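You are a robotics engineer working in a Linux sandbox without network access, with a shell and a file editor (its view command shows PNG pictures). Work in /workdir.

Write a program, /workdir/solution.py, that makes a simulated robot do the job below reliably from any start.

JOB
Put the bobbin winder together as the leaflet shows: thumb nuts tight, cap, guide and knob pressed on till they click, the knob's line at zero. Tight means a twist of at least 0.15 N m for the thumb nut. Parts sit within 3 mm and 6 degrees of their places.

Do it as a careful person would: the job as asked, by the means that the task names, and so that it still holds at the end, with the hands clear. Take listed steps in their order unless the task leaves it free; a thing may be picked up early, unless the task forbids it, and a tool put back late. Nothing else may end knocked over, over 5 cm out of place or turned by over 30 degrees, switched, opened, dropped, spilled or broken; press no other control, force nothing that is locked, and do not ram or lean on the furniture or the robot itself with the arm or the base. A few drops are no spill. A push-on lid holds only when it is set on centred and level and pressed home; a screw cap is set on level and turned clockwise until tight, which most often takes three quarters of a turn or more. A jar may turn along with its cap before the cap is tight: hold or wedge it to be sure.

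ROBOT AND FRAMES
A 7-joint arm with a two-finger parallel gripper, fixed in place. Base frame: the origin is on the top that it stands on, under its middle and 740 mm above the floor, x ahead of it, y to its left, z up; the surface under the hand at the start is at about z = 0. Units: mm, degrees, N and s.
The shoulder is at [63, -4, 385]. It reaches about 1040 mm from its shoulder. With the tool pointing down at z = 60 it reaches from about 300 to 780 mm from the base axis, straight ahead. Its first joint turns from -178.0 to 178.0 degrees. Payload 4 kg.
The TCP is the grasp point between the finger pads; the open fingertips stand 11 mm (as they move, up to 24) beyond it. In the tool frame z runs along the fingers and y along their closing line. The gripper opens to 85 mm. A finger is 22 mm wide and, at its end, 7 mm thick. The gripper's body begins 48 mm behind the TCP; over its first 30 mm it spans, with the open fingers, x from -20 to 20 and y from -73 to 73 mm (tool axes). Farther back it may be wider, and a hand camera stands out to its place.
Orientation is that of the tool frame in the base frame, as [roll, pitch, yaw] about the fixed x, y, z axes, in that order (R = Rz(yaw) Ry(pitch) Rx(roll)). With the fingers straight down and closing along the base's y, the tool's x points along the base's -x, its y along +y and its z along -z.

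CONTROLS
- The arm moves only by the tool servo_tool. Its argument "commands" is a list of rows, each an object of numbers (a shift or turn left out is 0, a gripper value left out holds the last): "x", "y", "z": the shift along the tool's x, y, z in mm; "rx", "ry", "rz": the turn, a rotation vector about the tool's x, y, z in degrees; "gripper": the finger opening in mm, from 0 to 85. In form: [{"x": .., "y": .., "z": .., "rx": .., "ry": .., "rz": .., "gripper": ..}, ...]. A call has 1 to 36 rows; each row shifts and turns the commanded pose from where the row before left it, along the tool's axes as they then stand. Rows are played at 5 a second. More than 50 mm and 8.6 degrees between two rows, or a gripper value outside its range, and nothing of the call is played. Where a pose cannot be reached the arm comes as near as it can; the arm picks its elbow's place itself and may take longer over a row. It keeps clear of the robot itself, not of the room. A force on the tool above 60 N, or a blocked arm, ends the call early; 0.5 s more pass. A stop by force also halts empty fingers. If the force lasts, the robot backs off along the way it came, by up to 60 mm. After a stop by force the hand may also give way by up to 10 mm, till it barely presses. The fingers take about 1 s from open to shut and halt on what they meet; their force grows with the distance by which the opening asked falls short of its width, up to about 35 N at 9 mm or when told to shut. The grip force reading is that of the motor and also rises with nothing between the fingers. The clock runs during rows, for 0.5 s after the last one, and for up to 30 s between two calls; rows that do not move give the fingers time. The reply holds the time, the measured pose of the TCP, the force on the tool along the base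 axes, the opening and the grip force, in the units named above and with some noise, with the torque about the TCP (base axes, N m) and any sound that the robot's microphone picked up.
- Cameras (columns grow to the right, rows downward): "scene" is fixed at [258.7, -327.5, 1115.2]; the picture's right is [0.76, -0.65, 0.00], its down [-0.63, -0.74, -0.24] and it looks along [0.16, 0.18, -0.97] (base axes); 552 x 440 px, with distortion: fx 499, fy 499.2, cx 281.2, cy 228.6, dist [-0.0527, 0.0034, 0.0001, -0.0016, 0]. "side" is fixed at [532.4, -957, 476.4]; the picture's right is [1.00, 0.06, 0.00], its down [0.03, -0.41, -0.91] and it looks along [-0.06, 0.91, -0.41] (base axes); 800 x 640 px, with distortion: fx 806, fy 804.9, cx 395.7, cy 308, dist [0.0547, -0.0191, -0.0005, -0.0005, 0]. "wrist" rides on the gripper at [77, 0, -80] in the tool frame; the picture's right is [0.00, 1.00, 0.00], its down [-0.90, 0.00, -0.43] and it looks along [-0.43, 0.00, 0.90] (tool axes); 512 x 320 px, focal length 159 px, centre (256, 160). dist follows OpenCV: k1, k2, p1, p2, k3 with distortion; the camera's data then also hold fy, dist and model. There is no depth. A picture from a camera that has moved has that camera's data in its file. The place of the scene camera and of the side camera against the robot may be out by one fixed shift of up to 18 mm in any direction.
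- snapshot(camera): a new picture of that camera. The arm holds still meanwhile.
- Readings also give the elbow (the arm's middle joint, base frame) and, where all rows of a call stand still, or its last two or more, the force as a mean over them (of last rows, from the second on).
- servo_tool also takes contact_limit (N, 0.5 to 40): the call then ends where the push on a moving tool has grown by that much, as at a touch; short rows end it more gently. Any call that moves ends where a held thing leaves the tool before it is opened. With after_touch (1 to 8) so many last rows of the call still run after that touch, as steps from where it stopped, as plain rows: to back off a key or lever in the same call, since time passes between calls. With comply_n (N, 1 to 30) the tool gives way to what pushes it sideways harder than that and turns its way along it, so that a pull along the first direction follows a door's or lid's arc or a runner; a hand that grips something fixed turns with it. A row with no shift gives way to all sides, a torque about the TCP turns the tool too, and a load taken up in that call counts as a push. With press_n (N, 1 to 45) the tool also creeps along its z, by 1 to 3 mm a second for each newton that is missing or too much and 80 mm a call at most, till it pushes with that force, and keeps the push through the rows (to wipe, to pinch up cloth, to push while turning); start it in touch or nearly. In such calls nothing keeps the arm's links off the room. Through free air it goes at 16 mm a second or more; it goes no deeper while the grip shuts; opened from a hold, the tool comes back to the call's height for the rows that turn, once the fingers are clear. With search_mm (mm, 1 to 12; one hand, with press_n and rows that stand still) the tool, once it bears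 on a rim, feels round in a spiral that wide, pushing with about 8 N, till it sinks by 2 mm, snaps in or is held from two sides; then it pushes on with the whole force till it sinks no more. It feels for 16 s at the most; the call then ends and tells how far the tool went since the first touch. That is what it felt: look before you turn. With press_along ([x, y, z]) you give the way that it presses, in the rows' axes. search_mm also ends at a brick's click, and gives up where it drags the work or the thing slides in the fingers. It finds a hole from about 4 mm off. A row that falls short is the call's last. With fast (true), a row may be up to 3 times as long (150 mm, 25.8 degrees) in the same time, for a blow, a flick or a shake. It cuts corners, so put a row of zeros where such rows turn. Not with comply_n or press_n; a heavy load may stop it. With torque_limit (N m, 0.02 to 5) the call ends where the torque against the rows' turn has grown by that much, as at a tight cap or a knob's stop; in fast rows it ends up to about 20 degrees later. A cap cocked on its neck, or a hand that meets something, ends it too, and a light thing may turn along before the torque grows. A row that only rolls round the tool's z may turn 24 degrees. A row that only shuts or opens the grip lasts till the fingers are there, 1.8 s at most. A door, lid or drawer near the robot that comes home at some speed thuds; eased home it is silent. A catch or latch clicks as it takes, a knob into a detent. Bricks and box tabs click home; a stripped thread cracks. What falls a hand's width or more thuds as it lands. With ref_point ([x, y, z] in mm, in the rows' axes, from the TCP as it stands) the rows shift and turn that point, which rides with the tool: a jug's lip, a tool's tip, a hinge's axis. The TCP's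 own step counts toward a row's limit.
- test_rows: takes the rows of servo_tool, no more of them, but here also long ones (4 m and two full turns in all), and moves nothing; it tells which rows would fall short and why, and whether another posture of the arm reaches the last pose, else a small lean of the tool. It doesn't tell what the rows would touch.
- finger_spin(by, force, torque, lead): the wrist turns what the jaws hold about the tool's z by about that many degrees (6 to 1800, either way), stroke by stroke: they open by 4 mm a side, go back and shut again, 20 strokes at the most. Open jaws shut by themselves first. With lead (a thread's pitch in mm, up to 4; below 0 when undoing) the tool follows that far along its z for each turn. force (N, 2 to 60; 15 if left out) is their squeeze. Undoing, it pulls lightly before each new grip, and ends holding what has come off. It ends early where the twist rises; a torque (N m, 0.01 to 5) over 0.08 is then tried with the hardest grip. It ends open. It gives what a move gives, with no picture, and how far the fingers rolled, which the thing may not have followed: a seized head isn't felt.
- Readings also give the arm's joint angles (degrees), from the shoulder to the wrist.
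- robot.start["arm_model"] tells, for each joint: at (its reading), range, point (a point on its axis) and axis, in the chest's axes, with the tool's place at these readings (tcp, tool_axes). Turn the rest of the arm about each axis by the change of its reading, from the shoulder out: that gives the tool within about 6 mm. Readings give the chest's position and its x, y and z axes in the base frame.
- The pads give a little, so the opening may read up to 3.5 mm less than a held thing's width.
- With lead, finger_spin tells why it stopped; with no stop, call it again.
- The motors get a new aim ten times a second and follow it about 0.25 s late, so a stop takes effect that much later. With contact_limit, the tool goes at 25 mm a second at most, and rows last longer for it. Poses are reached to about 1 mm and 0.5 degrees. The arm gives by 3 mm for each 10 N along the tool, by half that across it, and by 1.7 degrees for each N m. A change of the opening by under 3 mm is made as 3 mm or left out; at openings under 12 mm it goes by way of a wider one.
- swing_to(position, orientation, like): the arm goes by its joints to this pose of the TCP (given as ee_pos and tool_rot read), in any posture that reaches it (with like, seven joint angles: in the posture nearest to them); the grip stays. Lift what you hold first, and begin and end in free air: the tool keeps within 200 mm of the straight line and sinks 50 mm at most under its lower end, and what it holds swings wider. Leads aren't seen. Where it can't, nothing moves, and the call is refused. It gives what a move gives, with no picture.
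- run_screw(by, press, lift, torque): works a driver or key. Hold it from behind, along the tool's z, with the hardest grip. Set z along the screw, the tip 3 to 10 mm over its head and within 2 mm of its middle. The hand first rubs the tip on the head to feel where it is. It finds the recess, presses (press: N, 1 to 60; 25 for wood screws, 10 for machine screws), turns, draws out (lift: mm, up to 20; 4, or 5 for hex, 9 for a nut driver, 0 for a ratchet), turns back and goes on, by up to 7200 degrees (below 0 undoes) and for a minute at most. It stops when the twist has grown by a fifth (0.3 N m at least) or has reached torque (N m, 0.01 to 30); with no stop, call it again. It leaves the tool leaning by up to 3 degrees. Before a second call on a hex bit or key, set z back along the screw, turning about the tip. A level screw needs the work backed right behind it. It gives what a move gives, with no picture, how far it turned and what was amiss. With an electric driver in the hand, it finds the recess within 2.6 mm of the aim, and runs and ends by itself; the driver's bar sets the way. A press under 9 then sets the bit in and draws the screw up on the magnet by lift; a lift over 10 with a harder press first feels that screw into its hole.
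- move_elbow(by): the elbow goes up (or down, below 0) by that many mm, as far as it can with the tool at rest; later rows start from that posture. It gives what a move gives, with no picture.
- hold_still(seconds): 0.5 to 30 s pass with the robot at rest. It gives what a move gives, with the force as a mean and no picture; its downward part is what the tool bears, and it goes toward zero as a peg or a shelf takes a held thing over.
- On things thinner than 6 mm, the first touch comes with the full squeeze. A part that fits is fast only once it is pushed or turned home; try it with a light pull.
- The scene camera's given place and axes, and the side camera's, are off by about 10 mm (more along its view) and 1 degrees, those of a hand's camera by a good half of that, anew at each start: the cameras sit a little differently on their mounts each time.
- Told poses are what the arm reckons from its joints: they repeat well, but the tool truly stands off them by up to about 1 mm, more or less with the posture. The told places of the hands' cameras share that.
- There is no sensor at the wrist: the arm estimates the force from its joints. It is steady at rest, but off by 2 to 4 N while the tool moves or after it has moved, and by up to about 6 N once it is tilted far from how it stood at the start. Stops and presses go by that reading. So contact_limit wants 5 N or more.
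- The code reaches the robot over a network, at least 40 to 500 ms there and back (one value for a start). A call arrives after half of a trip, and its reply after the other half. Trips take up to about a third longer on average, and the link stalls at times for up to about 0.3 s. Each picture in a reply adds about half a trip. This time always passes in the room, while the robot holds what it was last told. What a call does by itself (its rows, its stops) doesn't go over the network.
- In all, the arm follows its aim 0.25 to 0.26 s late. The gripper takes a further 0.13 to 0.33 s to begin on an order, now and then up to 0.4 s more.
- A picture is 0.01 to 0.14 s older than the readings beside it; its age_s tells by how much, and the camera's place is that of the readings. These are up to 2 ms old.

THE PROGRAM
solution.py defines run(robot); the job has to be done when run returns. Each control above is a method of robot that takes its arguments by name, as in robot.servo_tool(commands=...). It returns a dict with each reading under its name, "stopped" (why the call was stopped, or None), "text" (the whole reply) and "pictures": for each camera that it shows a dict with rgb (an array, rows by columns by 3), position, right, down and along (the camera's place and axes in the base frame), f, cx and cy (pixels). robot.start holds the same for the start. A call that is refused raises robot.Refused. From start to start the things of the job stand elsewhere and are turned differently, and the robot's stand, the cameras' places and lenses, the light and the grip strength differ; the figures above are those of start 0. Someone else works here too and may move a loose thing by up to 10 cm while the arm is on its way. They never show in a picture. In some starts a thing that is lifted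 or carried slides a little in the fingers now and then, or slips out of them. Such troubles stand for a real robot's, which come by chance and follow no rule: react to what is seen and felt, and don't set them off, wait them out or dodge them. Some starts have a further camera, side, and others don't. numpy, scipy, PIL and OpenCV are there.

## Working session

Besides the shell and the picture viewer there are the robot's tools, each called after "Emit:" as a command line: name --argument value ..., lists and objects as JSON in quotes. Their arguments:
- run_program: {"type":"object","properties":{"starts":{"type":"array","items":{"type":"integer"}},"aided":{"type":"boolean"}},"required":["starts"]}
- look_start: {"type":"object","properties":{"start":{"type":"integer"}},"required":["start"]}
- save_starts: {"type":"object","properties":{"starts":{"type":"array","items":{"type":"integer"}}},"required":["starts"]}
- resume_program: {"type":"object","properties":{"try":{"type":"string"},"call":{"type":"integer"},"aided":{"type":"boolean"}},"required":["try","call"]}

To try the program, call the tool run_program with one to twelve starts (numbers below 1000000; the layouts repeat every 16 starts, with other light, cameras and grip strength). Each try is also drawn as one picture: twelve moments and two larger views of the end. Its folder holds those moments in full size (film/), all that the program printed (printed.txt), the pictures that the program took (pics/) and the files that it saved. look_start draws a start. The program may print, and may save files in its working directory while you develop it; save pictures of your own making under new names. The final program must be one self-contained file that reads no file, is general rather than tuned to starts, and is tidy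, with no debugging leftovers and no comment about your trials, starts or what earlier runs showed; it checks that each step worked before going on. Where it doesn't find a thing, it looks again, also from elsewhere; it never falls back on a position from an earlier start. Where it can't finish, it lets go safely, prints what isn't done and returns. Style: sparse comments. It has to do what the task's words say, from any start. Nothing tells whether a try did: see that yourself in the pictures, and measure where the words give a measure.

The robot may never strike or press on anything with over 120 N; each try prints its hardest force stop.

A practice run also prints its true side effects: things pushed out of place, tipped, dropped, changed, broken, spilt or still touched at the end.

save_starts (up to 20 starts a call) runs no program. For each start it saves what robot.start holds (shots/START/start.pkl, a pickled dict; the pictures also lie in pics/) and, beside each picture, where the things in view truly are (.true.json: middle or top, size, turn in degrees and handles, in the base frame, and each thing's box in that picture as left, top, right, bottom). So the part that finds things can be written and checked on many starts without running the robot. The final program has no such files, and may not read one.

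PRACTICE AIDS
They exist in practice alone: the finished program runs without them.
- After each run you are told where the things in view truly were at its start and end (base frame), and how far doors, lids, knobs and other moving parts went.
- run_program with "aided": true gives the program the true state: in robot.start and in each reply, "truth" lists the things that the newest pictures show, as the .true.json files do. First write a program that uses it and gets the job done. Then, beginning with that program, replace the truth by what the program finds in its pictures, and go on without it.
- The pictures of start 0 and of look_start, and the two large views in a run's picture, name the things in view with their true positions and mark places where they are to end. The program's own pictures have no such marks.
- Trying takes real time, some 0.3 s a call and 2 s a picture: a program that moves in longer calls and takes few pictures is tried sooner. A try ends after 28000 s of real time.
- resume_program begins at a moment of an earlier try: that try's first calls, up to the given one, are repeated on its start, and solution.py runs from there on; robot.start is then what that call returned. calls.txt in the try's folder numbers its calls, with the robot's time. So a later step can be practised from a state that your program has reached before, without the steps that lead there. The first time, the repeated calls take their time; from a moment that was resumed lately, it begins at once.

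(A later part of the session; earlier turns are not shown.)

```bash
cd /workdir && cat src/f_arm.py src/g_bench.py
```

```text
# ---------------------------------------------------------------- the arm

class Arm:
    """Kinematics from the robot's own model, for many postures at once."""

    def __init__(self, start):
        model = start['arm_model']
        chest = frame(start['chest position'], np.array(start['chest axes']).T)
        self.rest, self.limits = np.array(model['at'], float), np.array(model['range'], float)
        self.points = apply(chest, model['point'])
        axes = np.array(model['axis']) @ chest[:3, :3].T
        self.axes = axes / norm(axes, axis=1)[:, None]
        self.tool = chest @ frame(model['tcp'], Rotation.from_matrix(np.array(model['tool_axes']).T).as_matrix())
        self.skew = np.cross(np.eye(3), self.axes[:, None])
        self.foot = self.points[0] * [1, 1, 0]

    def forward(self, joints):
        """Tool poses, and the points and axes of the joints."""
        angles = np.radians(joints - self.rest)[..., None, None]
        turns = np.eye(3) + np.sin(angles) * self.skew + (1 - np.cos(angles)) * (self.skew @ self.skew)
        rotation, shift = np.tile(np.eye(3), (len(joints), 1, 1)), np.zeros((len(joints), 3))
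        points, axes = [], []
        for number, (point, axis) in enumerate(zip(self.points, self.axes)):
            points.append(rotation @ point + shift)
            axes.append(rotation @ axis)
            rotation = rotation @ turns[:, number]
            shift = points[-1] - rotation @ point
        poses = np.tile(np.eye(4), (len(joints), 1, 1))
        poses[:, :3, :3], poses[:, :3, 3] = rotation, shift
        return poses @ self.tool, np.stack(points, 1), np.stack(axes, 1)

    def solve(self, poses, seeds, rounds=25):
        """Joints that reach the poses with the seeds' upper-arm twist, and how far inside their range."""
        joints, free = np.array(seeds, float), [0, 1, 3, 4, 5, 6]
        todo = np.arange(len(joints))
        for _ in range(rounds):
            now, points, axes = self.forward(joints[todo])
            twist = Rotation.from_matrix(poses[todo, :3, :3] @ now[:, :3, :3].transpose(0, 2, 1)).as_rotvec()
            error = np.hstack([(poses[todo, :3, 3] - now[:, :3, 3]) / 300, twist])
            slope = np.concatenate([np.cross(axes, now[:, None, :3, 3] - points) / 300, axes], 2)[:, free]
            step = np.linalg.solve(slope @ slope.transpose(0, 2, 1) + 3e-4 * np.eye(6), slope @ error[..., None])[..., 0]
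            step *= np.minimum(1, 0.6 / (abs(step).max(1, keepdims=True) + 1e-9))
            joints[np.ix_(todo, free)] += np.degrees(step)
            todo = todo[abs(error).max(1) > 3e-3]
            if not len(todo):
                break
        joints = wrap(joints)
        spare = self.spare(joints).min(1)
        spare[todo] = -np.inf
        return joints, spare

    def spare(self, joints):
        return np.minimum(joints - self.limits[:, 0], self.limits[:, 1] - joints)

    def postures(self, poses):
        """For each pose its easiest posture and a cost, which is infinite out of reach."""
        poses, twists = np.array(poses), np.array([0, 30, -30, 60, -60])
        wrists = poses[:, :3, 3] - 310 * poses[:, :3, 2] - self.foot
        bearing = np.degrees(np.arctan2(wrists[:, 1], wrists[:, 0]))
        seeds = np.tile([0.0, 45, 0, 95, 0, 40, 0], (len(poses), len(twists), 1))
        seeds[..., 0], seeds[..., 2] = bearing[:, None] + 0.6 * twists, twists
        seeds, goals = seeds.reshape(-1, 7), np.repeat(poses, len(twists), 0)
        off = self.forward(seeds)[0][:, :3, :3].transpose(0, 2, 1) @ goals[:, :3, :3]
        roll = np.degrees(np.arctan2(off[:, 1, 0] - off[:, 0, 1], off[:, 0, 0] + off[:, 1, 1]))
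        seeds[:, 6] = roll * np.sign(self.axes[6] @ self.tool[:3, 2])
        joints, spare = self.solve(goals, seeds)
        flipped = wrap(joints * [1, 1, 1, 1, 1, -1, 1] + [0, 0, 0, 0, 180, 0, 180])
        joints = np.stack([joints, flipped], 1)
        room = self.spare(joints)
        cost = ((np.maximum(0, 1 - room / [25, 15, 25, 12, 35, 15, 40]) ** 2 * [3, 3, 3, 2, 3, 3, 3]).sum(-1)
                + np.maximum(0, 1 - abs(joints[..., 5]) / 25) + np.maximum(0, 1 - joints[..., 3] / 40) * 3
                + (abs(joints[..., 2]) / 70) ** 2 + (abs(joints[..., 4]) / 130) ** 2)
        usable = (room > [3, 3, 3, 1, 8, 3, 8]).all(-1) & np.isfinite(spare)[:, None] & (joints[..., 3] > 15)
        cost = np.where(usable, cost, np.inf).reshape(len(poses), -1)
        best, rows = cost.argmin(1), np.arange(len(poses))
        return joints.reshape(len(poses), -1, 7)[rows, best], cost[rows, best]

    def plain_routes(self, ends):
        """Ways between two postures, direct or lifted at either end; shortest first."""
        lifted = []
        for joints, tool in zip(ends, self.forward(ends)[0]):
            out = (tool[:3, 3] - self.foot) * [1, 1, 0]
            inward = out * (420 / norm(out) - 1)
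            poses = np.array([shifted(tool, rise * UP + pull * inward)
                              for rise, pull in ((70, 0), (150, 0), (150, 0.5), (250, 0.2), (250, 0.8), (380, 0.8))])
            found, spare = self.solve(poses, np.tile(joints, (len(poses), 1)))
            found = found[(spare > 2) & (abs(found - joints).max(1) < 100) & (poses[:, 2, 3] < 560)]
            lifted.append([[]] + [[q] for q in found] + [[joints - [0, lean, 0, 0, 0, 0, 0]] for lean in (15, 30)])
        routes = [[ends[0], *a, *b, ends[1]] for a in lifted[0] for b in lifted[1]]
        return sorted(routes, key=lambda route: abs(np.diff(route, axis=0))[:, :6].max(1).sum() + 10 * len(route))

    def sought_route(self, ends, is_free):
        """A way found by growing a tree of postures from either end, or None."""
        low = np.maximum(ends.min(0) - [35, 40, 25, 35, 40, 40, 50], self.limits[:, 0] + 6)
        high = np.minimum(ends.max(0) + [35, 5, 25, 10, 40, 40, 50], self.limits[:, 1] - 6)
        trees = [[ends[0]]], [[ends[1]]]
        for number in range(300):
            own, other = trees[number % 2], trees[1 - number % 2]
            aim = CHANCE.uniform(low, high)
            branch = min(own, key=lambda branch: stride(branch[-1], aim))
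            bud = branch[-1] + (aim - branch[-1]) * min(1, CHANCE.uniform(40, 300) / stride(branch[-1], aim))
            if is_free(branch[-1], bud):
                own.append(branch + [bud])
                facing = min(other, key=lambda branch: stride(branch[-1], bud))
                if is_free(bud, facing[-1]):
                    route = (own[-1] + facing[::-1])[::-1 if number % 2 else 1]
                    for i in reversed(range(1, len(route) - 1)):
                        if is_free(route[i - 1], route[i + 1]):
                            del route[i]
                    return route
        return None


def box_distances(points, boxes, most=45):
    """How far each box is from the nearest point, up to most; points are given as three rows."""
    low, high = boxes[:, ::2].astype(np.float32), boxes[:, 1::2].astype(np.float32)
    near = ((points > low.min(0)[:, None] - most) & (points < high.max(0)[:, None] + most)).all(0)
    squares = 0
    for row, a, b in zip(points[:, near], low.T[..., None], high.T[..., None]):
        squares = squares + (row - np.clip(row, a, b)) ** 2
    return np.sqrt(squares.min(1, initial=most ** 2))


class Space:
    """What the hand and the arm have to keep clear of: things, a floor, and a fence round the bench."""
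    MARGINS = np.array([1.5] * 4 + [4] * 4 + [6, 6, 8, 8, 8, 10])

    def __init__(self, arm, things, fence, floor=0.0):
        self.arm, self.floor = arm, floor
        self.normals, self.offsets = sides_of(fence)
        points = np.vstack([apply(pose, shape.skin()) for shape, pose in things])
        self.points = np.ascontiguousarray(points.T, np.float32)
        self.tall = points[(points[:, 2] > 90) & (norm((points - arm.foot)[:, :2], axis=1) > 60)][::2]

    def seen_from(self, pose):
        back = inv(pose).astype(np.float32)
        return back[:3, :3] @ self.points + back[:3, 3:]

    def room(self, tool, gap, load=None):
        """Distance to spare round the hand; load is a held shape with its pose in the tool's frame."""
        boxes = hand_boxes(gap)
        # The very tips are meant to come close to whatever bears a part.
        boxes[:4, 5] -= [6, 6, 3, 3]
        ways = np.vstack([-UP, np.c_[self.normals, np.zeros(len(self.normals))]])
        turned_ways = (ways @ tool[:3, :3])[:, None]
        extents = np.maximum(boxes[:, ::2] * turned_ways, boxes[:, 1::2] * turned_ways).sum(-1)
        planes = (np.r_[-self.floor, self.offsets - 10] - ways @ tool[:3, 3])[:, None] - extents
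        distances = np.minimum(box_distances(self.seen_from(tool), boxes), planes.min(0))
        room = (distances - np.where(distances > 0, self.MARGINS, 10)).min()
        if load is not None:
            shape, pose = load
            bounds = np.stack([shape.corners.min(0), shape.corners.max(0)], 1).reshape(1, 6)
            lowest = apply(tool @ pose, shape.corners)[:, 2].min()
            room = min(room, box_distances(self.seen_from(tool @ pose), bounds)[0] - 2, lowest - 2)
        return room

    def arm_room(self, tool, joint_points):
        chain = [*joint_points[[1, 3, 5]], apply(tool, [0, 0, -190])]
        room = np.inf
        for a, b, radius in zip(chain, chain[1:], (60, 60, 55)):
            share = np.clip((self.tall - a) @ (b - a) / ((b - a) @ (b - a)), 0, 1)
            nearest = norm(self.tall - a - share[:, None] * (b - a), axis=1).min()
            room = min(room, min(nearest, b[2], (self.offsets - self.normals @ b[:2]).min()) - radius)
        return room

    def room_along(self, poses, gap, least=0.0):
        room, way = np.inf, [poses[0]]
        for pose in poses[1:]:
            way += between(way[-1], pose, 16, 8)
        for tool in sorted(way, key=lambda tool: tool[2, 3]):
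            room = min(room, self.room(tool, gap))
            if room < least:
                break
        return room

    def clearances(self, joints, gap, load):
        """Yields the number and the room of each posture, the lowest tool first."""
        tools, points, _ = self.arm.forward(joints)
        for i in np.argsort(tools[:, 2, 3]):
            yield i, min(self.room(tools[i], gap, load), self.arm_room(tools[i], points[i]))

    def routes(self, ends, gap, load, berths):
        """Yields free ways between two postures, with a wide berth first; it narrows toward the ends."""
        marks = np.array([[0, 0, 0, 1], [90, 0, -100, 1]]).T
        places = self.arm.forward(ends)[0] @ marks
        tight = [min(room, 0) for _, room in sorted(self.clearances(ends, gap, load))]

        def is_free(*route):
            joints = np.vstack([np.linspace(a, b, int(stride(a, b) / 8) + 2) for a, b in zip(route, route[1:])])
            gone = norm((self.arm.forward(joints)[0] @ marks)[:, None] - places, axis=2).max(-1)
            least = np.minimum((tight + 0.25 * gone).min(1) - 3, berth)
            return all(room >= least[i] for i, room in self.clearances(joints, gap, load))

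        plain = self.arm.plain_routes(ends)
        for berth in berths:
            yield from (route for route in plain if is_free(*route))
            if berth < 20:
                yield from filter(None, (self.arm.sought_route(ends, is_free) for _ in range(2)))


def stride(a, b):
    """A measure of how far the arm sweeps between two postures."""
    return abs(b - a) @ [4, 4, 3, 3, 2, 2, 1]


def between(start, end, step, angle, least=1):
    """Poses on the straight way from start to end."""
    shift, twist = end[:3, 3] - start[:3, 3], turn_of(end[:3, :3] @ start[:3, :3].T)
    count = max(int(max(norm(shift) / step, norm(twist) / angle)) + 1, least)
    return [nudged(start, np.r_[shift, twist] * i / count) for i in range(1, count + 1)]


def rows_through(poses):
    steps = [inv(a) @ b for a, b in zip(poses, poses[1:])]
    return [dict(zip(('x', 'y', 'z', 'rx', 'ry', 'rz'), map(float, np.r_[s[:3, 3], turn_of(s)]))) for s in steps]


class Hand:
    """The robot's controls, with its latest readings."""

    def __init__(self, robot):
        self.robot, self.arm = robot, Arm(robot.start)
        self.holding, self.clicked = None, False
        self.note(robot.start)
        picture = robot.start['pictures']['wrist']
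        self.aim, self.camera, self.mount = self.tool, inv(self.tool) @ camera_pose(picture), np.eye(4)
        self.wood = wood_tint(tint_of(picture['rgb']))
        self.view = View(picture, self.camera, self.mount, self.tool, self.gap, self.wood)

    def note(self, reply):
        self.reply = reply
        self.tool = frame(reply['ee_pos'], Rotation.from_euler('xyz', reply['tool_rot'], degrees=True).as_matrix())
        self.joints, self.gap = np.array(reply['joint angles'], float), reply['finger_gap']
        self.clicked |= bool(re.search(r'heard:.*(snap|click)', reply['text']))

    def call(self, name, aim=None, **arguments):
        """Runs a control and returns why it stopped early, or None; aim is the pose that it asks for."""
        self.note(getattr(self.robot, name)(**arguments))
        trace(self, name, arguments)  #DBG
        stopped = self.reply['stopped']
        # The arm lands with some scatter, which is not to be carried into the next rows.
        near = aim is not None and not stopped and apart(aim, self.tool)[0] < 1.5
        self.aim = between(aim, self.tool, np.inf, np.inf, 2)[0] if near else self.tool
        if self.holding and self.holding.has_gone(stopped):
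            self.holding = None
            raise Lost('the part slipped out of the fingers')
        return stopped

    def wait(self, seconds=0.5):
        self.call('hold_still', self.aim, seconds=seconds)

    def look(self):
        self.wait()
        reply = self.robot.snapshot(camera='wrist')
        self.view = View(reply['pictures']['wrist'], self.camera, self.mount, self.tool, self.gap, self.wood)
        keep(self, reply)  #DBG
        return self.view

    def footprint(self):
        """Points round the ground that the arm now covers."""
        joints = self.arm.forward(self.joints[None])[1][0]
        return np.vstack([circle(85, 0, point)[:, :2] for point in joints[[1, 3, 5]]]
                         + [circle(40, 0, apply(self.tool, point))[:, :2]
                            for point in itertools.product((-50, 90), (-65, 65), (0,))])

    def grip(self, opening):
        self.holding = None
        self.call('servo_tool', self.aim, commands=[{'gripper': float(opening)}])

    def glide(self, *poses, step=25.0, **limits):
        """Moves on straight lines through the poses; returns why it stopped early, or None."""
        path = [self.aim]
        for pose in poses:
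            path += between(path[-1], pose, step, 6)
        for first in range(0, len(path) - 1, 36):
            leg = path[first:first + 37]
            stopped = self.call('servo_tool', leg[-1], commands=rows_through(leg), **limits)
            if stopped:
                return stopped
< truncated lines 280-289 >
...e is None else pose
        angles = Rotation.from_matrix(pose[:3, :3]).as_euler('xyz', degrees=True)
        try:
            stopped = self.call('swing_to', pose, position=pose[:3, 3].tolist(), orientation=angles.tolist(),
                                like=joints.tolist())
        except self.robot.Refused:
            print('   refused', self.joints.round(), joints.round(), splits)  #DBG
            if not splits or abs(joints - self.joints).max() < 20:
                raise
            self.swing((self.joints + joints) / 2, None, splits - 1)
            return self.swing(joints, pose, splits - 1)
        if stopped:
            raise Trouble(f'the arm was stopped on its way: {stopped}')

    def travel(self, pose, joints, space, load=None, berths=(28, 14, 4)):
        """Swings to the pose by a free route."""
        for refusals in range(3):
            routes = space.routes(np.array([self.joints, joints]), self.gap, load, berths)
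            route = next(itertools.islice(routes, refusals, None), None)
            if route is None:
                break
            try:
                for stop in route[1:]:
                    legs = int(abs(stop - self.joints)[:6].max() / 60) + 1
                    for leg in np.linspace(self.joints, stop, legs + 1)[1:]:
                        self.swing(leg, pose if np.allclose(leg, joints) else None)
                return
            except self.robot.Refused:
                continue
        raise NoWay('no free way there')
# ---------------------------------------------------------------- what is where

class Part:
    """A loose thing, with a score and a pose for each kind that it could be.

    It stands on 'nothing' but a flat top, on the 'rack', or on its 'pin'.
    """

    def __init__(self, options, on='nothing'):
        self.options, self.on = options, on
        self.kind = max(options, key=lambda kind: options[kind][0])
        self.fast, self.misses, self.stirred = False, 0, False

    @property
    def score(self):
        return self.options[self.kind][0]

    @property
    def pose(self):
        return self.options[self.kind][1]

    @property
    def centre(self):
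        return apply(self.pose, self.kind.centre)

    @property
    def flat(self):
        return self.on == 'nothing' and np.ptp(apply(self.pose, self.kind.body)[:, 2]) < 5

    def put(self, pose, on):
        pose = self.kind.flipped(pose) if self.kind.flips and pose[2, 2] < -0.7 else pose
        self.options, self.on = {self.kind: (0.8, pose)}, on


class Bench:
    """The bench and the things on it, as last seen."""

    def __init__(self):
        self.outline = self.housing = self.leaflet = self.rack = None
        self.parts, self.mounted, self.steps, self.surveyed = [], [], list(STEPS), False

    def widen(self, views):
        known = [] if self.outline is None else [self.outline]
        self.outline = hull(np.vstack(known + [wood_seen(view) for view in views]))

    def find_fixtures(self, views):
        self.housing = find_housing(views, self.outline)
        if self.housing is not None:
            self.leaflet = find_leaflet(views, self.outline, self.housing)
            self.rack = None
            self.rack = find_rack(views, self.outline, self.fixtures())
        if any(pose is None for pose in (self.housing, self.leaflet, self.rack)):
            return False
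        self.parts = self.rack_parts()
        return True

    def rack_parts(self):
        """The parts of a full rack."""
        places = [(name, [x, 0, 24]) for name in PEGS for x in PEGS[name]] + [('mast', [0, 0, RACK_TOP + 1])]
        return [Part({KINDS[name]: (0.8, self.rack @ frame(at))}, 'rack') for name, at in places]

    def refit_fixtures(self, views):
        self.leaflet = refit_leaflet(views, self.leaflet)
        near = sorted(views, key=lambda view: norm(view.eye - apply(self.rack, [115, 0, 0])))[:4]
        others = [(HOUSING, self.housing), (LEAFLET, self.leaflet)]
        rack = best_shift(near, FULL_RACK, self.rack, level_grid(14, 2), others, half=1.2)[0]
        self.move_rack(refine(near, FULL_RACK, rack, (3, 3, 0, 0, 0, 2), others, (3, 2, 1.5, 1), step=2.5)[0])

    def move_rack(self, pose):
        for part in self.parts:
            if part.on == 'rack':
                part.put(pose @ inv(self.rack) @ part.pose, 'rack')
        self.rack = pose

    def track_rack(self, views):
        others = [(shape, pose) for shape, pose in self.things() if shape is not RACK]
        pose = track(views, RACK, self.rack, others, 0.35)
        if pose is not None:
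            self.move_rack(shifted(pose, -pose[2, 3] * UP))

    def track_housing(self, views, held=()):
        others = [(shape, pose) for shape, pose in self.things() if shape is not HOUSING]
        pose = track(views, HOUSING, shifted(self.housing, -self.housing[2, 3] * UP), others + list(held), 0.55)
        if pose is None:
            raise Trouble('the housing is not where it was')
        self.housing = pose

    def fixtures(self):
        things = [(STAND, np.eye(4)), (HOUSING, self.housing), (LEAFLET, self.leaflet), (RACK, self.rack)]
        return ([(shape, pose) for shape, pose in things if pose is not None]
                + [(kind.shape, self.housing @ pose) for kind, pose in self.mounted])

    def things(self, without=None):
        return self.fixtures() + [(part.kind.shape, part.pose) for part in self.parts
                                  if part is not without and part.on != 'hand']

    def free_spots(self, foot, near, without):
        """Clear places on the bench within easy reach, best first."""
        spots = level_grid(640, 30) + foot
        spots = spots[(norm(spots - foot, axis=1) > 300) & (inside(self.outline, spots) > 90)]
        taken = np.vstack([apply(pose, shape.skin()[::5])[:, :2] for shape, pose in self.things(without)])
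        clear = cKDTree(taken).query(spots[:, :2])[0]
        merit = np.minimum(clear, 130) - 0.05 * norm(spots - near, axis=1) - 0.15 * abs(norm(spots - foot, axis=1) - 470)
        chosen = []
        for index in np.argsort(-merit):
            if clear[index] > 45 and all(norm(spots[index] - spot) > 70 for spot in chosen):
                chosen.append(spots[index])
        return chosen

    def open_side(self, part, foot):
        """The level direction in which a part has the most room."""
        body = apply(part.pose, part.kind.shape.corners)
        taken = np.vstack([apply(pose, shape.skin()) for shape, pose in self.things(part)])
        tree = cKDTree(taken[taken[:, 2] > body[:, 2].min() + 3, :2])

        def merit(shift):
            room = min(tree.query((body + shift)[:, :2])[0].min(), inside(self.outline, body + shift).min(), 60)
            return room - 0.15 * abs(norm(part.centre + shift - foot) - 470)

        return max(circle(1, 0), key=lambda way: sum(merit(length * way) for length in (10, 25, 50)))

    def scan(self, views):
        """Brings the loose parts up to date with these views."""
        for part in [part for part in self.parts if part.on == 'nothing']:
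            core = apply(part.pose, part.kind.core)
            seen = [view for view in views if view.shows(core, self.things(part), 6, 0).all()]
            view = min(seen, key=lambda view: norm(view.eye - part.centre), default=None)
            if view and view.grain(part.centre) < 2.5 and view.share(view.wood, core) > 0.6:
                print('   gone', part.kind.name, part.centre.round())  #DBG
                self.parts.remove(part)
        wanted = [step.kind for step in self.steps]
        placed = [part.kind for part in self.parts if part.on != 'nothing']
        kinds = [kind for kind in KINDS.values() if wanted.count(kind) > placed.count(kind)]
        for view in views:
            sure = [part for part in self.parts if part.on != 'nothing' or part.score > 0.55 or part.kind.name == 'cone']
            known = self.fixtures() + [(part.kind.shape, part.pose) for part in sure]
            for colour, pixel, area in blobs(view, known, self.outline):
                options = identify(view, views, kinds, colour, pixel, area, known)
                if options:
                    self.admit(Part(options))

    def admit(self, part):
        """Adds a part, or pools it with those already known at its place."""

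        def is_same(other):
            colours, widths = {other.kind.colour, part.kind.colour}, (other.kind.width, part.kind.width)
            alike = len(colours) == 1 or colours <= set(PLAIN)
            if alike and other.on == 'nothing' and overlap((other.kind.shape, other.pose), (part.kind.shape, part.pose)):
                return True
            return norm(other.centre - part.centre) < (0.4 * sum(widths) + 4 if alike else 0.5 * max(widths) + 2)

        rivals = list(filter(is_same, self.parts))
        options = {}
        for kind, (score, pose) in itertools.chain(*(one.options.items() for one in [*rivals, part])):
            if score > options.get(kind, (0,))[0]:
                options[kind] = score, pose
        best = Part(options)
        if best.score > 0.3 and all(other.on == 'nothing' for other in rivals):
            kept = rivals[0] if rivals else part
            if not rivals: print('   new', best.kind.name, round(best.score, 2), best.centre.round(), lean_of(best.pose).round())  #DBG
            kept.options, kept.kind = options, best.kind
            kept.stirred |= self.surveyed and not rivals
            self.parts = [other for other in self.parts if other not in rivals] + [kept]

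    def review(self, part, views):
        """Judges a part anew from closer views. If it is not seen, it is first doubted and then forgotten."""
        if part.on == 'rack':
            self.track_rack(views)
        others, options = self.things(part), {}
        for kind, (_, pose) in part.options.items():
            pose = best_shift(views, kind.shape, pose, level_grid(3 if kind.name == 'mast' else 6, 1), others)[0]
            options[kind] = judge(views, kind, pose, others, (2, 2, 0.5, 0, 0, 8))
        print('   review', {k.name: round(float(v[0]), 2) for k, v in options.items()}, apply(options[part.kind][1], part.kind.centre).round(1))  #DBG
        # The mast mirrors what is round it; only the fingers can tell that it has left the rack.
        if part.on == 'rack' and part.kind.name == 'mast' and part.misses < 2:
            options[part.kind] = 0.8, options[part.kind][1]
        if max(score for score, _ in options.values()) >= 0.2:
            part.options, part.stirred = options, False
        elif part.stirred:
            self.parts.remove(part)
        else:
            part.stirred = True

    def settle(self, part, views, least=0.3):
        """Finds out how a part rests that has been dropped or moved."""
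        kind, others = part.kind, self.things(part)
        floor = apply(part.pose, kind.shape.corners)[:, 2].min()
        spot = np.r_[part.centre[:2], min((0.0, RACK_TOP, DECK, BLOCK), key=lambda level: abs(level - floor))]
        score, pose = seek(views, kind, spot, 16, others)
        if score < 0.55:
            leaning = seek_leaning(views, kind, spot, 22, others)
            score, pose = leaning if leaning[0] > max(score + 0.12, 0.4) else (score, pose)
        print('   settled', round(score, 2), pose is not None and (apply(pose, kind.centre).round(), lean_of(pose).round()), pose is not None and truth_of(JOB[0], kind, pose), len(views))  #DBG
        part.options[kind], part.stirred = (score, part.pose if pose is None else pose), False
        if score < least:
            del part.options[kind]
            if max([score for score, _ in part.options.values()] + [0]) < 0.4:
                self.parts.remove(part)
            else:
                part.kind = Part(part.options).kind

    def missing(self):
        return {step.kind for step, part in zip(self.steps, self.share_out()) if part is None}

    def on_pin(self, part, views):
        """The score and the pose of the next step's part, if it stands anywhere on its pin."""
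        step, others = self.steps[0], self.things(part)
        kind, seat = step.kind, self.housing @ step.seat
        start, slack = seat @ frame(yaw=heading((inv(seat) @ part.pose)[:, 0])), (0.5, 0.5, 1.5, 0, 0, 4)
        heights = np.array_split(np.arange(0, step.entry - step.height + 2, 0.5)[:, None] * UP, 2)
        home = judge(views, kind, start, others, slack)
        leans = level_grid(45, 9) if kind.height < 0.4 * kind.width else level_grid(15, 7)
        cocked = [start @ frame(rotation=turn(lean)) for lean in leans]
        high = max((best_of([best_shift(views, kind.shape, pose, shifts, others) for pose in cocked], 2, views, kind,
                            others, (0.7, 0.7, 1.5, 4, 4, 4)) for shifts in heights), key=lambda fit: fit[0])
        print('   on pin', round(home[0], 2), (inv(seat) @ home[1])[:3, 3].round(1), '|', round(high[0], 2), (inv(seat) @ high[1])[:3, 3].round(1), lean_of(high[1]).round(), part.fast, truth_of(JOB[0], kind, home[1]))  #DBG
        score, pose = high if high[0] > home[0] + 0.15 else home
        # A fit that reaches below the seat is that of the part's twin underneath.
        twin = self.mounted and self.mounted[-1][0] is kind and apply(inv(seat) @ pose, kind.body)[:, 2].min() < -1.5
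        return 0.0 if twin else score, pose

    def share_out(self):
        """The part for each of the steps still to do, or None where there is none."""
        wanted = [step.kind for step in self.steps]
        scores = np.array([[part.options.get(kind, (0,))[0] for part in self.parts] + [0] for kind in wanted])
        shares = [None] * len(wanted)
        for row, column in zip(*linear_sum_assignment(scores, maximize=True)):
            if scores[row, column] >= 0.2:
                shares[row] = self.parts[column]
                shares[row].kind = wanted[row]
        return shares

    def candidates(self):
        """The parts that suit the next step; one that is on its pin comes first."""
        parts = [part for part in self.share_out() if part and part.kind is self.steps[0].kind]
        return sorted(parts, key=lambda part: (part.on != 'pin', part.misses))

    def tick_off(self):
        """Counts the next step as done if its part was last seen home on its pin."""
        step = self.steps[0]
        part, period = next((part for part in self.parts if part.on == 'pin'), None), step.kind.period or 1
        if part is None or part.stirred or not part.fast and step.fit != 'loose':
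            return False
        off = inv(self.housing @ step.seat) @ part.pose
        askew = abs((heading(off[:, 0]) + period / 2) % period - period / 2)
        print('   tick', round(part.score, 2), off[:3, 3].round(1), round(askew, 1))  #DBG
        if off[2, 3] > (4 if part.fast else 2.6) or askew > 4:
            return False
        self.parts.remove(part)
        self.mounted.append((part.kind, self.steps.pop(0).seat @ frame(yaw=heading(off[:, 0]))))
        return True
```

```bash
cd /workdir && cat src/h_scout.py src/i_grasps.py
```

```text
# ---------------------------------------------------------------- looking round

class Scout:
    """Moves the camera about to fill in the bench."""

    def __init__(self, hand, bench):
        self.hand, self.bench = hand, bench
        self.home = hand.footprint()
        self.rounds, self.dead_ends, self.mirages = 0, [], collections.deque(maxlen=6)

    def space(self, without=None, floor=0.0):
        bench = self.bench
        things = bench.things(without)
        # A part that is lost may have fallen on to its pin.
        if bench.surveyed and not bench.candidates():
            things.append((bench.steps[0].kind.shape, bench.housing @ bench.steps[0].seat))
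        return Space(self.hand.arm, things, hull(np.vstack([bench.outline, self.home])), floor)

    def visit(self, pose, joints, space):
        """A view from this pose, or None if there is no free way to it."""
        points = self.hand.arm.forward(joints[None])[1][0]
        if min(space.room(pose, self.hand.gap), space.arm_room(pose, points)) < 12:
            return None
        try:
            self.hand.travel(pose, joints, space, berths=(28, 14))
        except NoWay:
            return None
        return self.hand.look()

    def stations(self, height, spacing):
        """Reachable poses that turn the camera to the ground; they differ from round to round."""
        poses, phase = [], 0.37 * self.rounds % 1
        self.rounds += 1
        for radius in np.arange(130 + phase * spacing, 850, spacing):
            for bearing in np.arange(phase, 2 * np.pi * radius / spacing) * np.degrees(spacing / radius):
                position = self.hand.arm.foot + turn([0, 0, bearing]) @ [radius, 0, height]
                poses += [frame(position, pointing_down(bearing + yaw, tilt))
                          for yaw, tilt in ((0, 28), (0, 45), (80, 22), (-80, 22), (0, -10))]
        joints, costs = self.hand.arm.postures(poses)
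        return [(pose, q) for pose, q, cost in zip(poses, joints, costs) if cost < 3]

    def sweep(self, floor, margin, least):
        """Yields views from above the floor, till the bench and a margin round it have been seen."""
        cells = level_grid(1500, 40) + self.hand.arm.foot
        unseen, stations = np.ones(len(cells), bool), self.stations(floor + 45, 0.3 * floor + 70)
        for _ in range(20):
            space, fixtures = self.space(floor=floor), self.bench.fixtures()
            wanted = np.nonzero(unseen & (inside(self.bench.outline, cells) > -margin))[0]

            def covered(view, screens):
                near = wanted[norm((cells[wanted] - view.eye)[:, :2], axis=1) < 1.2 * view.eye[2]]
                return near[view.shows(cells[near], screens, 12)]

            def worth(station, screens):
                count = len(covered(self.hand.view.moved(station[0]), screens))
                return count / (1 + abs(station[1] - self.hand.joints).max() / 200) * (count >= least)

            ranked = sorted((s for s in stations if space.room(s[0], self.hand.gap) > 12), key=lambda s: -worth(s, ()))
            scored = [(worth(station, fixtures), station) for station in ranked[:40]]
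            views = (self.visit(*station, space) for score, station in sorted(scored, key=lambda s: -s[0]) if score)
            view = next(filter(None, views), None)
            if view is None:
                return
            unseen[covered(view, fixtures)] = False
            yield view

    def views_of(self, point, distance, floor, count, tilts=(5, 22, 42), slant=0.0):
        """Views of a point from well spread sides and tilts; slant favours those that look most from the side."""
        poses, fixtures = [], self.bench.fixtures()
        for yaw, tilt in itertools.product(range(0, 360, 20), tilts):
            pose = frame(rotation=pointing_down(yaw, tilt))
            pose = shifted(pose, point - apply(self.hand.view.moved(pose).pose, [0, -0.1 * distance, distance]))
            if self.hand.view.moved(pose).shows(point[None], fixtures, shrink=4)[0]:
                poses.append(pose)
        options = [(pose, q) for pose, q, cost in zip(poses, *self.hand.arm.postures(poses)) if cost < 4] if poses else []
        space, views = self.space(floor=floor), []

        def novelty(option):
            turns = [norm(turn_of(inv(view.tool) @ option[0])) for view in views]
            return min(turns + [62]) - 0.12 * abs(option[1] - self.hand.joints).max() - slant * option[0][2, 0]

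        while options and len(views) < count:
            options.sort(key=novelty)
            views += filter(None, [self.visit(*options.pop(), space)])
        return views or [self.hand.look()]

    def close_views(self, part, count):
        """Views that tell how high a part is and which way up."""
        return self.views_of(part.centre, 150 + part.kind.shape.radius, 15, count, (-28, -12, 5, 22, 38), 45)

    def survey(self):
        """Finds the fixtures from on high, then the camera's place on the hand, then the loose parts."""
        hand, bench = self.hand, self.bench
        views = [hand.view]
        bench.widen(views)
        hand.glide(shifted(hand.tool, max(0, 350 - hand.tool[2, 3]) * UP))
        for _ in range(3):
            for view in self.sweep(300, 120, 25):
                views.append(view)
                bench.widen([view])
            if bench.find_fixtures(views):
                break
        else:
            raise Trouble('the housing, the leaflet or the rack was not found')
        for distance in (210, 260, 310):
            close = self.views_of(apply(bench.housing, DECK * UP), distance, 120, 7)
            found = calibrate(close, bench.housing, hand.mount)
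            if found:
                break
        else:
            raise Trouble('the housing could not be measured')
        hand.mount, bench.housing = found
        for view in views:
            view.pose = view.told @ hand.mount
        bench.outline = None
        bench.widen(views + close)
        bench.refit_fixtures(views + close)
        low = list(self.sweep(110, -10, 4))
        bench.refit_fixtures(low + close)
        bench.scan(low + close)

    def search(self, near=None):
        """Looks for the parts that are missing, first where one was lost."""
        bench = self.bench
        looks = [self.search_bench, self.search_housing, self.search_rack]
        if near is not None:
            tops = (self.search_housing, HOUSING, bench.housing), (self.search_rack, RACK, bench.rack)
            first = [look for look, shape, pose in tops if inside(hull(apply(pose, shape.corners)[:, :2]), near) > -80]
            looks = [lambda: bench.scan(self.views_of(near, 265, 105, 2))] + sorted(looks, key=lambda look: look not in first)
        for look in looks:
            if bench.missing():
                look()

    def search_bench(self):
        for view in itertools.chain(self.sweep(110, 0, 4), self.sweep(180, 0, 4)):
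            self.bench.scan([view])
            if not self.bench.missing():
                return

    def comb(self, views, spots):
        """Seeks the missing parts on a fixture's top, where they do not stand out by their colour."""
        bench = self.bench
        for kind in bench.missing():
            fits = sorted((seek(views, kind, spot, 25, bench.things()) for spot in spots), key=lambda fit: -fit[0])
            hints = (Part({kind: fit}) for fit in fits if fit[0] > 0.28)
            fresh = (part for part in hints if all(norm(part.centre - place) > 10 for place in self.mirages))
            for part in itertools.islice(fresh, 2):
                print('   hint', kind.name, round(part.score, 2), part.centre.round())  #DBG
                self.mirages.append(part.centre)
                bench.parts.append(part)
                bench.settle(part, self.close_views(part, 3), 0.45)
                if part in bench.parts:
                    self.mirages.clear()
                    break

    def search_housing(self):
        bench, step = self.bench, self.bench.steps[0]
        views = self.views_of(apply(bench.housing, DECK * UP), 230, 130, 4)
        bench.track_housing(views)
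        bench.scan(views)
        if step.kind in bench.missing():
            part = Part({step.kind: (0, bench.housing @ step.seat)}, 'pin')
            part.options[step.kind] = bench.on_pin(part, self.close_views(part, 2))
            bench.parts += [part] * bool(part.score > 0.45)
        spots = [(x, y, DECK) for x in np.linspace(-108, 108, 7) for y in (-52, -17, 17, 52)] + [(100, 22, BLOCK)]
        self.comb(views, apply(bench.housing, spots))

    def search_rack(self):
        bench = self.bench
        views = self.views_of(apply(bench.rack, [115, 0, RACK_TOP]), 250, 105, 3)
        bench.scan(views)
        for part in bench.rack_parts():
            if part.kind in bench.missing() and all(norm(part.centre - other.centre) > 15 for other in bench.parts):
                part.stirred, part.misses = True, 2
                bench.parts.append(part)
                bench.review(part, views)
        self.comb(views, apply(bench.rack, [(x, y, RACK_TOP) for x in np.linspace(20, 236, 7) for y in (-15, 15)]))
# ---------------------------------------------------------------- planning grasps

BACK_OFF, HOVER = 75.0, 25.0


def backed(tool, distance):
    return tool @ frame([0, 0, -distance])


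def tip_corners(rotation, gap):
    """The corners of a fingertip about the TCP, the lower one first."""
    corners = np.array([[-11, 0, fingertip(gap)], [11, 0, fingertip(gap)]]) @ rotation.T
    return corners[np.argsort(corners[:, 2].round(6), kind='stable')]


def level_grasp(width, height, tilt):
    """The tool's pose, camera toward +x, with its fingertips down to the origin of a thing that rises so high."""
    rotation = pointing_down(0, tilt)
    slant, rise = np.radians(max(abs(tilt), 0.01)), 0.75 * min(height, 16) if height > 3 else 0.5
    ahead = min(rise / np.tan(slant), 22 / np.cos(slant) - rise * np.tan(slant))
    offset = (ahead - rise * np.tan(slant)) / 2 * (1 if tilt >= 0 else -1)
    return frame([-offset, 0, 0] - tip_corners(rotation, width)[0], rotation)


def raising_grasp(kind, tilt):
    """The tool's pose about an upright part such that it can also lie on the side away from the fingers."""
    rotation = pointing_down(0, tilt)
    low, high = tip_corners(rotation, kind.width)
    reach = min(kind.width / 2 - 1.5, 8) * np.sign(tilt)
    return frame([reach - high[0], 0, max(kind.tips, 1.5) - low[2]], rotation)


class Move:
    """A pose of the tool at a part, with the ways there and back and what it all costs."""

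    def __init__(self, tool, pose, width, cost=0.0, play=15):
        self.tool, self.hold, self.width, self.cost = tool, inv(tool) @ pose, width, cost
        self.opening = min(width + play, 85)
        self.there = self.back = self.joints = self.stance = None
        self.checked = False

    @property
    def pose(self):
        return self.tool @ self.hold

    def carried(self, motion):
        """The same move at a part that has undergone this motion."""
        move = copy.copy(self)
        move.tool = motion @ self.tool
        move.there, move.back = (([motion @ pose for pose in way[0]], *way[1:]) for way in (self.there, self.back))
        return move


class Planner:
    """Finds ways to take a part and to set it down. With fine, it tries more and accepts less room."""

    def __init__(self, scout, part, fine=False):
        self.scout, self.arm, self.part, self.kind, self.fine = scout, scout.hand.arm, part, part.kind, fine
        self.with_part, self.without_part = scout.space(), scout.space(part)

    def carrying_picks(self, tilts, leans=(0,), shifts=(0,)):
        """Grasps with the closing line about level; leans tip that line and shifts go across it."""
        kind, pose = self.kind, self.part.pose
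        corners = apply(pose, kind.body)
        floor, height = corners[:, 2].min(), np.ptp(corners[:, 2])
        foot = np.r_[apply(pose, kind.shape.middle)[:2], floor]
        standing = abs(pose[2, 2]) > 0.98
        tips = (max(kind.tips, 0.4) if self.part.on == 'nothing' else kind.tips) if standing else max(1.5, height / 2 - 8)
        all_round = standing and not kind.square
        first = heading(pose[:, 0 if standing else 2])
        moves = []
        for side in first + np.arange(0, 360, (5 if self.fine else 15) if all_round else 90):
            place = frame(foot, yaw=side)
            width = kind.width if all_round else np.ptp(corners @ place[:3, 1])
            if not kind.square and abs(place[:3, 1] @ pose[:3, 2]) < 0.1:
                width = kind.width
            held = pose @ frame(yaw=(side - first) * np.sign(pose[2, 2])) if all_round and not kind.period else pose
            for tilt, lean, shift in itertools.product(tilts, (0,) if all_round else leans, shifts):
                play = 25 if height > 60 else 9 if lean or self.fine or self.part.flat else 15
                deepest = max(tips - 1, 0.4) + ((width + play) / 2 + 7) * abs(np.sin(np.radians(lean)))
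                if width > 70 or lean and deepest > height / 2 - 1:
                    continue
                grasp = frame([shift, 0, deepest if lean else tips], turn([lean, 0, 0])) @ level_grasp(width, height - tips, tilt)
                cost = 0.012 * abs(tilt) + 0.008 * max(-tilt, 0) + 0.1 * abs(lean) + abs(shift) / kind.shape.radius
                cost += (abs(width - kind.width) > 4) + self.part.flat * 0.05 * abs(tilt)
                moves.append(Move(place @ grasp, held, width, cost, play))
        return self.with_ways(moves)

    def turning_picks(self):
        """Grasps after which a quarter turn about the closing line brings the part nearer to upright."""
        kind, picks = self.kind, []
        for pick in self.carrying_picks((-40, -35, 45, 50, 55), shifts=(0, -4, 4, -8, 8) if kind.name == 'bar' else (0,)):
            pick.stance = turn(-90 * np.sign(pick.tool[2, 0]) * pick.tool[:3, 1]) @ pick.pose[:3, :3]
            before, after = (abs(r[2, 2]) if kind.flips else r[2, 2] for r in (pick.pose, pick.stance))
            if after > before + 0.5 and apply(kind.resting(pick.stance), kind.centre)[2] < max(kind.width, kind.height):
                picks.append(pick)
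        return picks

    def raising_picks(self):
        """Grasps of a long, lying part that also serve to stand it up."""
        kind, pose, moves = self.kind, self.part.pose, []
        if abs(pose[2, 2]) > 0.7 or kind.height < 1.5 * kind.width:
            return []
        for pose, tilt in itertools.product([pose, kind.flipped(pose)][:1 + kind.flips], (45, -45, 35, -35, 55, -55)):
            turned_pose = pose @ frame(yaw=heading(-pose[2, :2] * np.sign(tilt)))
            moves.append(Move(turned_pose @ raising_grasp(kind, tilt), pose if kind.period else turned_pose,
                              kind.width, 0.02 * abs(abs(tilt) - 45) + 0.3 * (tilt < 0), 9 if self.fine else 15))
        return self.with_ways(moves)

    def with_ways(self, picks):
        lift = 5 if self.part.on != 'rack' else 32 if self.kind.name == 'mast' else 10
        for pick in picks:
            lifted = shifted(pick.tool, lift * UP)
            pick.there = [backed(pick.tool, BACK_OFF), pick.tool], pick.opening, self.with_part
            pick.back = [pick.tool, lifted, backed(lifted, BACK_OFF)], pick.width, self.without_part
        return self.reachable(picks)

    def places(self, hold, width, poses, rise):
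        """Ways to lower the part, so held, from this far above any of the poses."""
        moves = []
        for pose in poses:
            tool = pose @ inv(hold)
            lowest = tool[2, 3] + tip_corners(tool[:3, :3], width)[0, 2]
            above = max(0, apply(pose, self.kind.shape.corners)[:, 2].min() + 0.4 - lowest) * UP
            move = Move(shifted(tool, above), shifted(pose, above), width, play=11)
            move.there = [shifted(tool, rise * UP), move.tool], width, self.without_part
            move.back = [move.tool, backed(move.tool, BACK_OFF)], move.opening, self.without_part
            moves.append(move)
        return self.reachable(moves)

    def reachable(self, moves):
        """The moves that the arm can make from end to end, cheapest first."""
        if not moves:
            return []
        joints, costs = self.arm.postures([move.tool for move in moves])
        for ends in ([move.back[0][-1] for move in moves], [move.there[0][0] for move in moves]):
            found, spare = self.arm.solve(np.array(ends), joints)
            costs[(spare < 1) | (abs(found - joints).max(1) > 50)] = np.inf
        for move, start, cost in zip(moves, found, costs):
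            gaps = [apart(move.tool, pose) for pose in self.scout.dead_ends]
            move.joints = start
            move.cost += cost + sum(3 * np.exp(-angle / 25) for distance, angle in gaps if distance < 50)
        return sorted((move for move in moves if np.isfinite(move.cost)), key=lambda move: move.cost)

    def cheapest(self, moves):
        """The cheapest move once tight clearance is charged for; None if none is free."""
        while moves:
            move = min(moves, key=lambda move: move.cost)
            if move.checked:
                return move if np.isfinite(move.cost) else None
            move.cost, move.checked = move.cost + self.tightness(move), True
        return None

    def tightness(self, move):
        room, least = np.inf, -3.5 if self.fine else 0.0
        for poses, gap, space in (move.there, move.back):
            room = min(room, space.room_along(poses, gap, least))
            if room < least:
                return np.inf
        start, space = move.there[0][0], self.without_part
        wide = min(space.arm_room(start, self.arm.forward(move.joints[None])[1][0]), space.room(start, move.there[1]) + 5)
        return np.inf if wide < 0 else max(0, 1 - room / 4) ** 2 + max(0, 1 - wide / 30)

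    def fitting(self, step, hold, width):
        """The best way to fit the part, so held, or None."""
        seat = self.scout.bench.housing @ step.seat
        poses = [seat @ frame(yaw=yaw) for yaw in range(0, 360, self.kind.period or 15)]
        return self.cheapest(self.places(hold, width, poses, step.entry - step.height + HOVER))

    def direct_pick(self, step):
        """The best pick that also serves to fit the part, or None."""
        picks = self.carrying_picks(self.tilts()) if self.part.pose[2, 2] > 0.7 else self.raising_picks()
        groups = {}
        for pick in picks:
            groups.setdefault((pick.hold.round(1) + 0.0).tobytes(), []).append(pick)
        best, least = None, np.inf
        for moves in groups.values():
            pick = self.cheapest(moves) if moves[0].cost < least else None
            place = pick and pick.cost < least and self.fitting(step, pick.hold, pick.width)
            if place and pick.cost + place.cost < least:
                best, least = pick, pick.cost + place.cost
        return best

    def tilts(self):
        return range(-40, 61, 5 if self.fine else 10)

    def spinning_pick(self):
        """A grasp of a nut on its thread, as nearly along it as the arm can."""
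        kind, head = self.kind, apply(self.part.pose, [0, 0, 9])
        for slant in range(0, 13, 2):
            tools = [backed(frame(head, pointing_down(yaw, tilt)), fingertip(kind.width) - 6)
                     for yaw in range(0, 360, 15) for tilt in {slant, -slant}]
            pick = self.cheapest(self.with_ways([Move(tool, self.part.pose, kind.width) for tool in tools]))
            if pick:
                return pick
        return None

    def drag(self):
        """A way to draw the part into the open with the shut fingers on its top, or None."""
        part, moves = self.part, []
        top = np.r_[part.centre[:2], 2 * part.centre[2] - apply(part.pose, self.kind.body)[:, 2].min()]
        way = 40 * self.scout.bench.open_side(part, self.arm.foot)
        for yaw, tilt, lean in itertools.product(range(0, 360, 20), (0, 20, -20, 40), (0, 20, -20)):
            rotation = pointing_down(yaw, tilt) @ turn([lean, 0, 0])
            tip = rotation @ [11 * np.sign(-tilt), 7 * np.sign(lean), fingertip(0)]
            move = Move(frame(top - tip, rotation), part.pose, 0, 0.02 * (abs(tilt) + abs(lean)), 0)
            end = shifted(move.tool, way)
            move.there = [backed(move.tool, BACK_OFF), move.tool], 0, self.without_part
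            move.back = [move.tool, end, backed(end, BACK_OFF)], 0, self.without_part
            moves.append(move)
        return self.cheapest(self.reachable(moves))

    def pick(self, step):
        """The best pick; if it has a stance, the part is first to be set down in that."""
        kind, pose = self.kind, self.part.pose
        if self.part.on == 'pin':
            return self.spinning_pick() if step.fit == 'screw' else self.cheapest(self.carrying_picks(self.tilts()))
        pick, slender = self.direct_pick(step), kind.height > 4 * kind.width
        if pick is None and pose[2, 2] < 0.7 and not slender:
            pick = self.staged(self.raising_picks(), np.eye(3)) or self.staged(self.turning_picks())
        shifts = (0, -30, 30, -55, 55) if slender and pose[2, 2] < 0.7 else (0,)
        return pick or self.staged(self.carrying_picks(self.tilts(), range(-24, 25, 8), shifts), pose[:3, :3])

    def staged(self, picks, stance=None):
        """The cheapest of the picks after which the part can be set down, or None."""
        for pick in itertools.islice(self.free_ones(picks), 8):
            pick.stance = pick.stance if stance is None else stance
            if any(next(moves, None) for moves in self.stagings(pick.hold, pick.width, pick.stance, 2)):
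                return pick
        return None

    def free_ones(self, moves):
        while move := self.cheapest(moves):
            moves.remove(move)
            yield move

    def stagings(self, hold, width, stance, count):
        """For each of so many clear spots, the ways to set the part down there."""
        for spot in self.scout.bench.free_spots(self.arm.foot, self.part.centre, self.part)[:count]:
            poses = [self.kind.resting(turn([0, 0, yaw]) @ stance, spot) for yaw in range(0, 360, 20)]
            yield self.free_ones(self.places(hold, width, poses, 45))

    def staging(self, step, hold, width, stance):
        """A way to set the part down where it can well be taken again, or None."""
        fallback, later = None, copy.copy(self)
        later.with_part = self.without_part
        for moves in self.stagings(hold, width, stance, 6):
            for move in itertools.islice(moves, None if self.kind.square or stance[2, 2] < 0.7 else 1):
                fallback = fallback or move
                spot = apply(move.pose, self.kind.centre) * [1, 1, 0]
                later.part = Part({self.kind: (1, self.kind.resting(move.pose[:3, :3], spot))})
                if later.direct_pick(step) or (stance[2, 2] < 0.7 and not later.raising_picks()
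                                               and later.staged(later.turning_picks())):
                    return move
        return fallback
```

```bash
cd /workdir && cat x_flat.py && cat xs.py && python xs.py 026 "[('tilt','press')]" | head -60; sed -n 276,292p src/f_arm.py
```

```text
def variants():
    while True:
        yield dict(tilt=DICE.choice([-40,0,35,45,55]),press=DICE.choice([5,10,20]),grip=DICE.choice([5,30]),post=0,shift=DICE.choice([-2,-1,0,1]),play=8)
def attempt(job,part,v):
    hand,bench,kind=job.hand,job.bench,part.kind
    P=Planner(job.scout,part); picks=P.carrying_picks((int(v['tilt']),),shifts=(-v['shift'],)); pick=P.cheapest(picks)
    if pick is None: return 'noplan'
    hand.grip(kind.width+v['play']); job.go(pick); planned=part.pose
    views=[hand.look()]; bench.review(part,views); pick=pick.carried(part.pose@inv(planned))
    hand.glide(backed(pick.tool,4),step=8,contact_limit=8); hand.glide(pick.tool,step=1.5,contact_limit=8)
    if v['press']: hand.press_down(int(v['press']),1.6)
    z0=hand.tool[2,3]+tip_corners(hand.tool[:3,:3],hand.gap)[0,2]
    hand.grip(max(kind.width-v['grip'],0))
    if v['post']: hand.press_down(int(v['post']),1.2)
    z1=hand.tool[2,3]+tip_corners(hand.tool[:3,:3],hand.gap)[0,2]; g,f,fz=hand.gap,hand.reply['gripper_force'],hand.reply['contact_force'][2]
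    ok=not hand.glide(shifted(hand.tool,(8+0.5*fz)*UP),step=2); hand.glide(shifted(hand.tool,[0,30,10]),hand.tool,step=30); hand.wait(1); ok=ok and hand.reply['gripper_force']>8 and hand.gap>kind.width-4
    out=f"{'HELD' if ok else 'lost'} z {z0:.1f} {z1:.1f} gap {g} {f} Fz {fz} up {hand.tool[2,3]-pick.tool[2,3]:.0f} after {hand.gap} {hand.reply['gripper_force']}"
    if ok: hand.glide(shifted(pick.tool,0.5*UP),step=2)
    hand.grip(kind.width+12); hand.glide(shifted(hand.tool,8*UP),backed(pick.tool,BACK_OFF))
    return out
def run(robot):
    job=Job(robot); job.start0=dict(robot.start); JOB.append(job); keep(job.hand,job.start0)
    import builtins; out=open('log.txt','w'); quiet=builtins.print
    globals()['print']=lambda *a,**k: quiet(*a,**k) if 'file' in k else quiet(*a,file=out,flush=True)
    job.scout.survey(); job.bench.surveyed=True; hand,bench=job.hand,job.bench
    for n in [WHICH[int(robot.start['ee_pos'][0]>435.45 and robot.start['ee_pos'][0]<435.55)]]:
        step=STEPS[n]; keep_steps=bench.steps; bench.steps=STEPS[n:]
        part,pick=job.reach_for(step); job.take(part,pick); job.withdraw(); job.set_down(step,np.eye(3)); home=part.centre
        for i,v in zip(range(COUNT),variants()):
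            last=part.centre*[1,1,0]
            try: r=attempt(job,part,v)
            except Trouble as e: r=str(e)
            print('X',step.kind.name,{k:int(x) for k,x in v.items()},r)
            if part not in bench.parts or part.stirred:
                bench.parts+=[part]*(part not in bench.parts); bench.settle(part,job.scout.close_views(part,2))
                if part not in bench.parts:
                    job.scout.search(last); part=next(p for p in bench.candidates() if p.on=='nothing')
            if i%5==4 and norm(part.centre-home)>25: job.draw_out(part); bench.settle(part,job.scout.close_views(part,2))
import sys,glob,re,collections
R=[]
for f in glob.glob(f'runs/{sys.argv[1]}*/log.txt'):
    for l in open(f):
        m=re.match(r'X (\w+) (\{.*\}) (HELD|lost)(.*)',l)
        if m: v=eval(m[2]); v['kind']=m[1]; R.append((v,m[3]=='HELD',m[4]))
for k in R[0][0]:
    print(k,{x:f"{sum(ok for v,ok,_ in R if v[k]==x)}/{sum(1 for v,ok,_ in R if v[k]==x)}" for x in sorted({v[k] for v,_,_ in R})})
for a,b in eval(sys.argv[2]) if len(sys.argv)>2 else []:
    for x in sorted({v[a] for v,_,_ in R}): print(a,x,b,{y:f"{sum(ok for v,ok,_ in R if (v[a],v[b])==(x,y))}/{sum(1 for v,ok,_ in R if (v[a],v[b])==(x,y))}" for y in sorted({v[b] for v,_,_ in R})})
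for held in (1,0): print(held,[re.search(r'z \S+ (\S+) gap (\S+)',t).groups() for v,ok,t in R if ok==held][:14])
tilt {-40: '26/35', 0: '20/36', 35: '42/47', 45: '30/44', 55: '30/40'}
press {5: '42/63', 10: '60/79', 20: '46/60'}
grip {5: '74/102', 30: '74/100'}
post {0: '148/202'}
shift {-2: '37/49', -1: '37/55', 0: '40/52', 1: '34/46'}
play {8: '148/202'}
kind {'disc': '81/135', 'washer': '67/67'}
tilt -40 press {5: '7/10', 10: '12/13', 20: '7/12'}
tilt 0 press {5: '8/17', 10: '8/13', 20: '4/6'}
tilt 35 press {5: '12/15', 10: '14/15', 20: '16/17'}
tilt 45 press {5: '7/10', 10: '14/20', 20: '9/14'}
tilt 55 press {5: '8/11', 10: '12/18', 20: '10/11'}
1 [('-0.3', '24.8'), ('-0.2', '24.5'), ('-0.2', '24.8'), ('-0.2', '22.0'), ('-0.1', '24.8'), ('-0.3', '24.5'), ('-0.3', '23.9'), ('-0.2', '23.9'), ('-0.1', '24.5'), ('0.1', '23.9'), ('-0.2', '23.9'), ('-0.1', '23.9'), ('-0.3', '23.9'), ('-0.4', '23.9')]
0 [('-0.3', '28.1'), ('2.2', '23.8'), ('-0.4', '27.7'), ('2.0', '0.0'), ('2.0', '0.0'), ('-0.1', '28.5'), ('2.0', '0.0'), ('1.9', '0.0'), ('-0.4', '29.2'), ('2.1', '0.0'), ('-0.8', '28.9'), ('-0.8', '30.0'), ('-0.8', '30.0'), ('-0.6', '29.6')]
            leg = path[first:first + 37]
            stopped = self.call('servo_tool', leg[-1], commands=rows_through(leg), **limits)
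            if stopped:
                return stopped
        return None

    def press_down(self, force, seconds, **search):
        self.call('servo_tool', commands=[{}] * int(5 * seconds), press_n=force,
                  press_along=(-self.tool[2, :3]).tolist(), **search)

    def swing(self, joints, pose=None, splits=2):
        """Goes to a posture; a swing that is refused is tried in halves."""
        maybe_drop(self, joints)  #DBG
        pose = self.arm.forward(joints[None])[0][0] if pose is None else pose
        angles = Rotation.from_matrix(pose[:3, :3]).as_euler('xyz', degrees=True)
        try:
            stopped = self.call('swing_to', pose, position=pose[:3, 3].tolist(), orientation=angles.tolist(),
```

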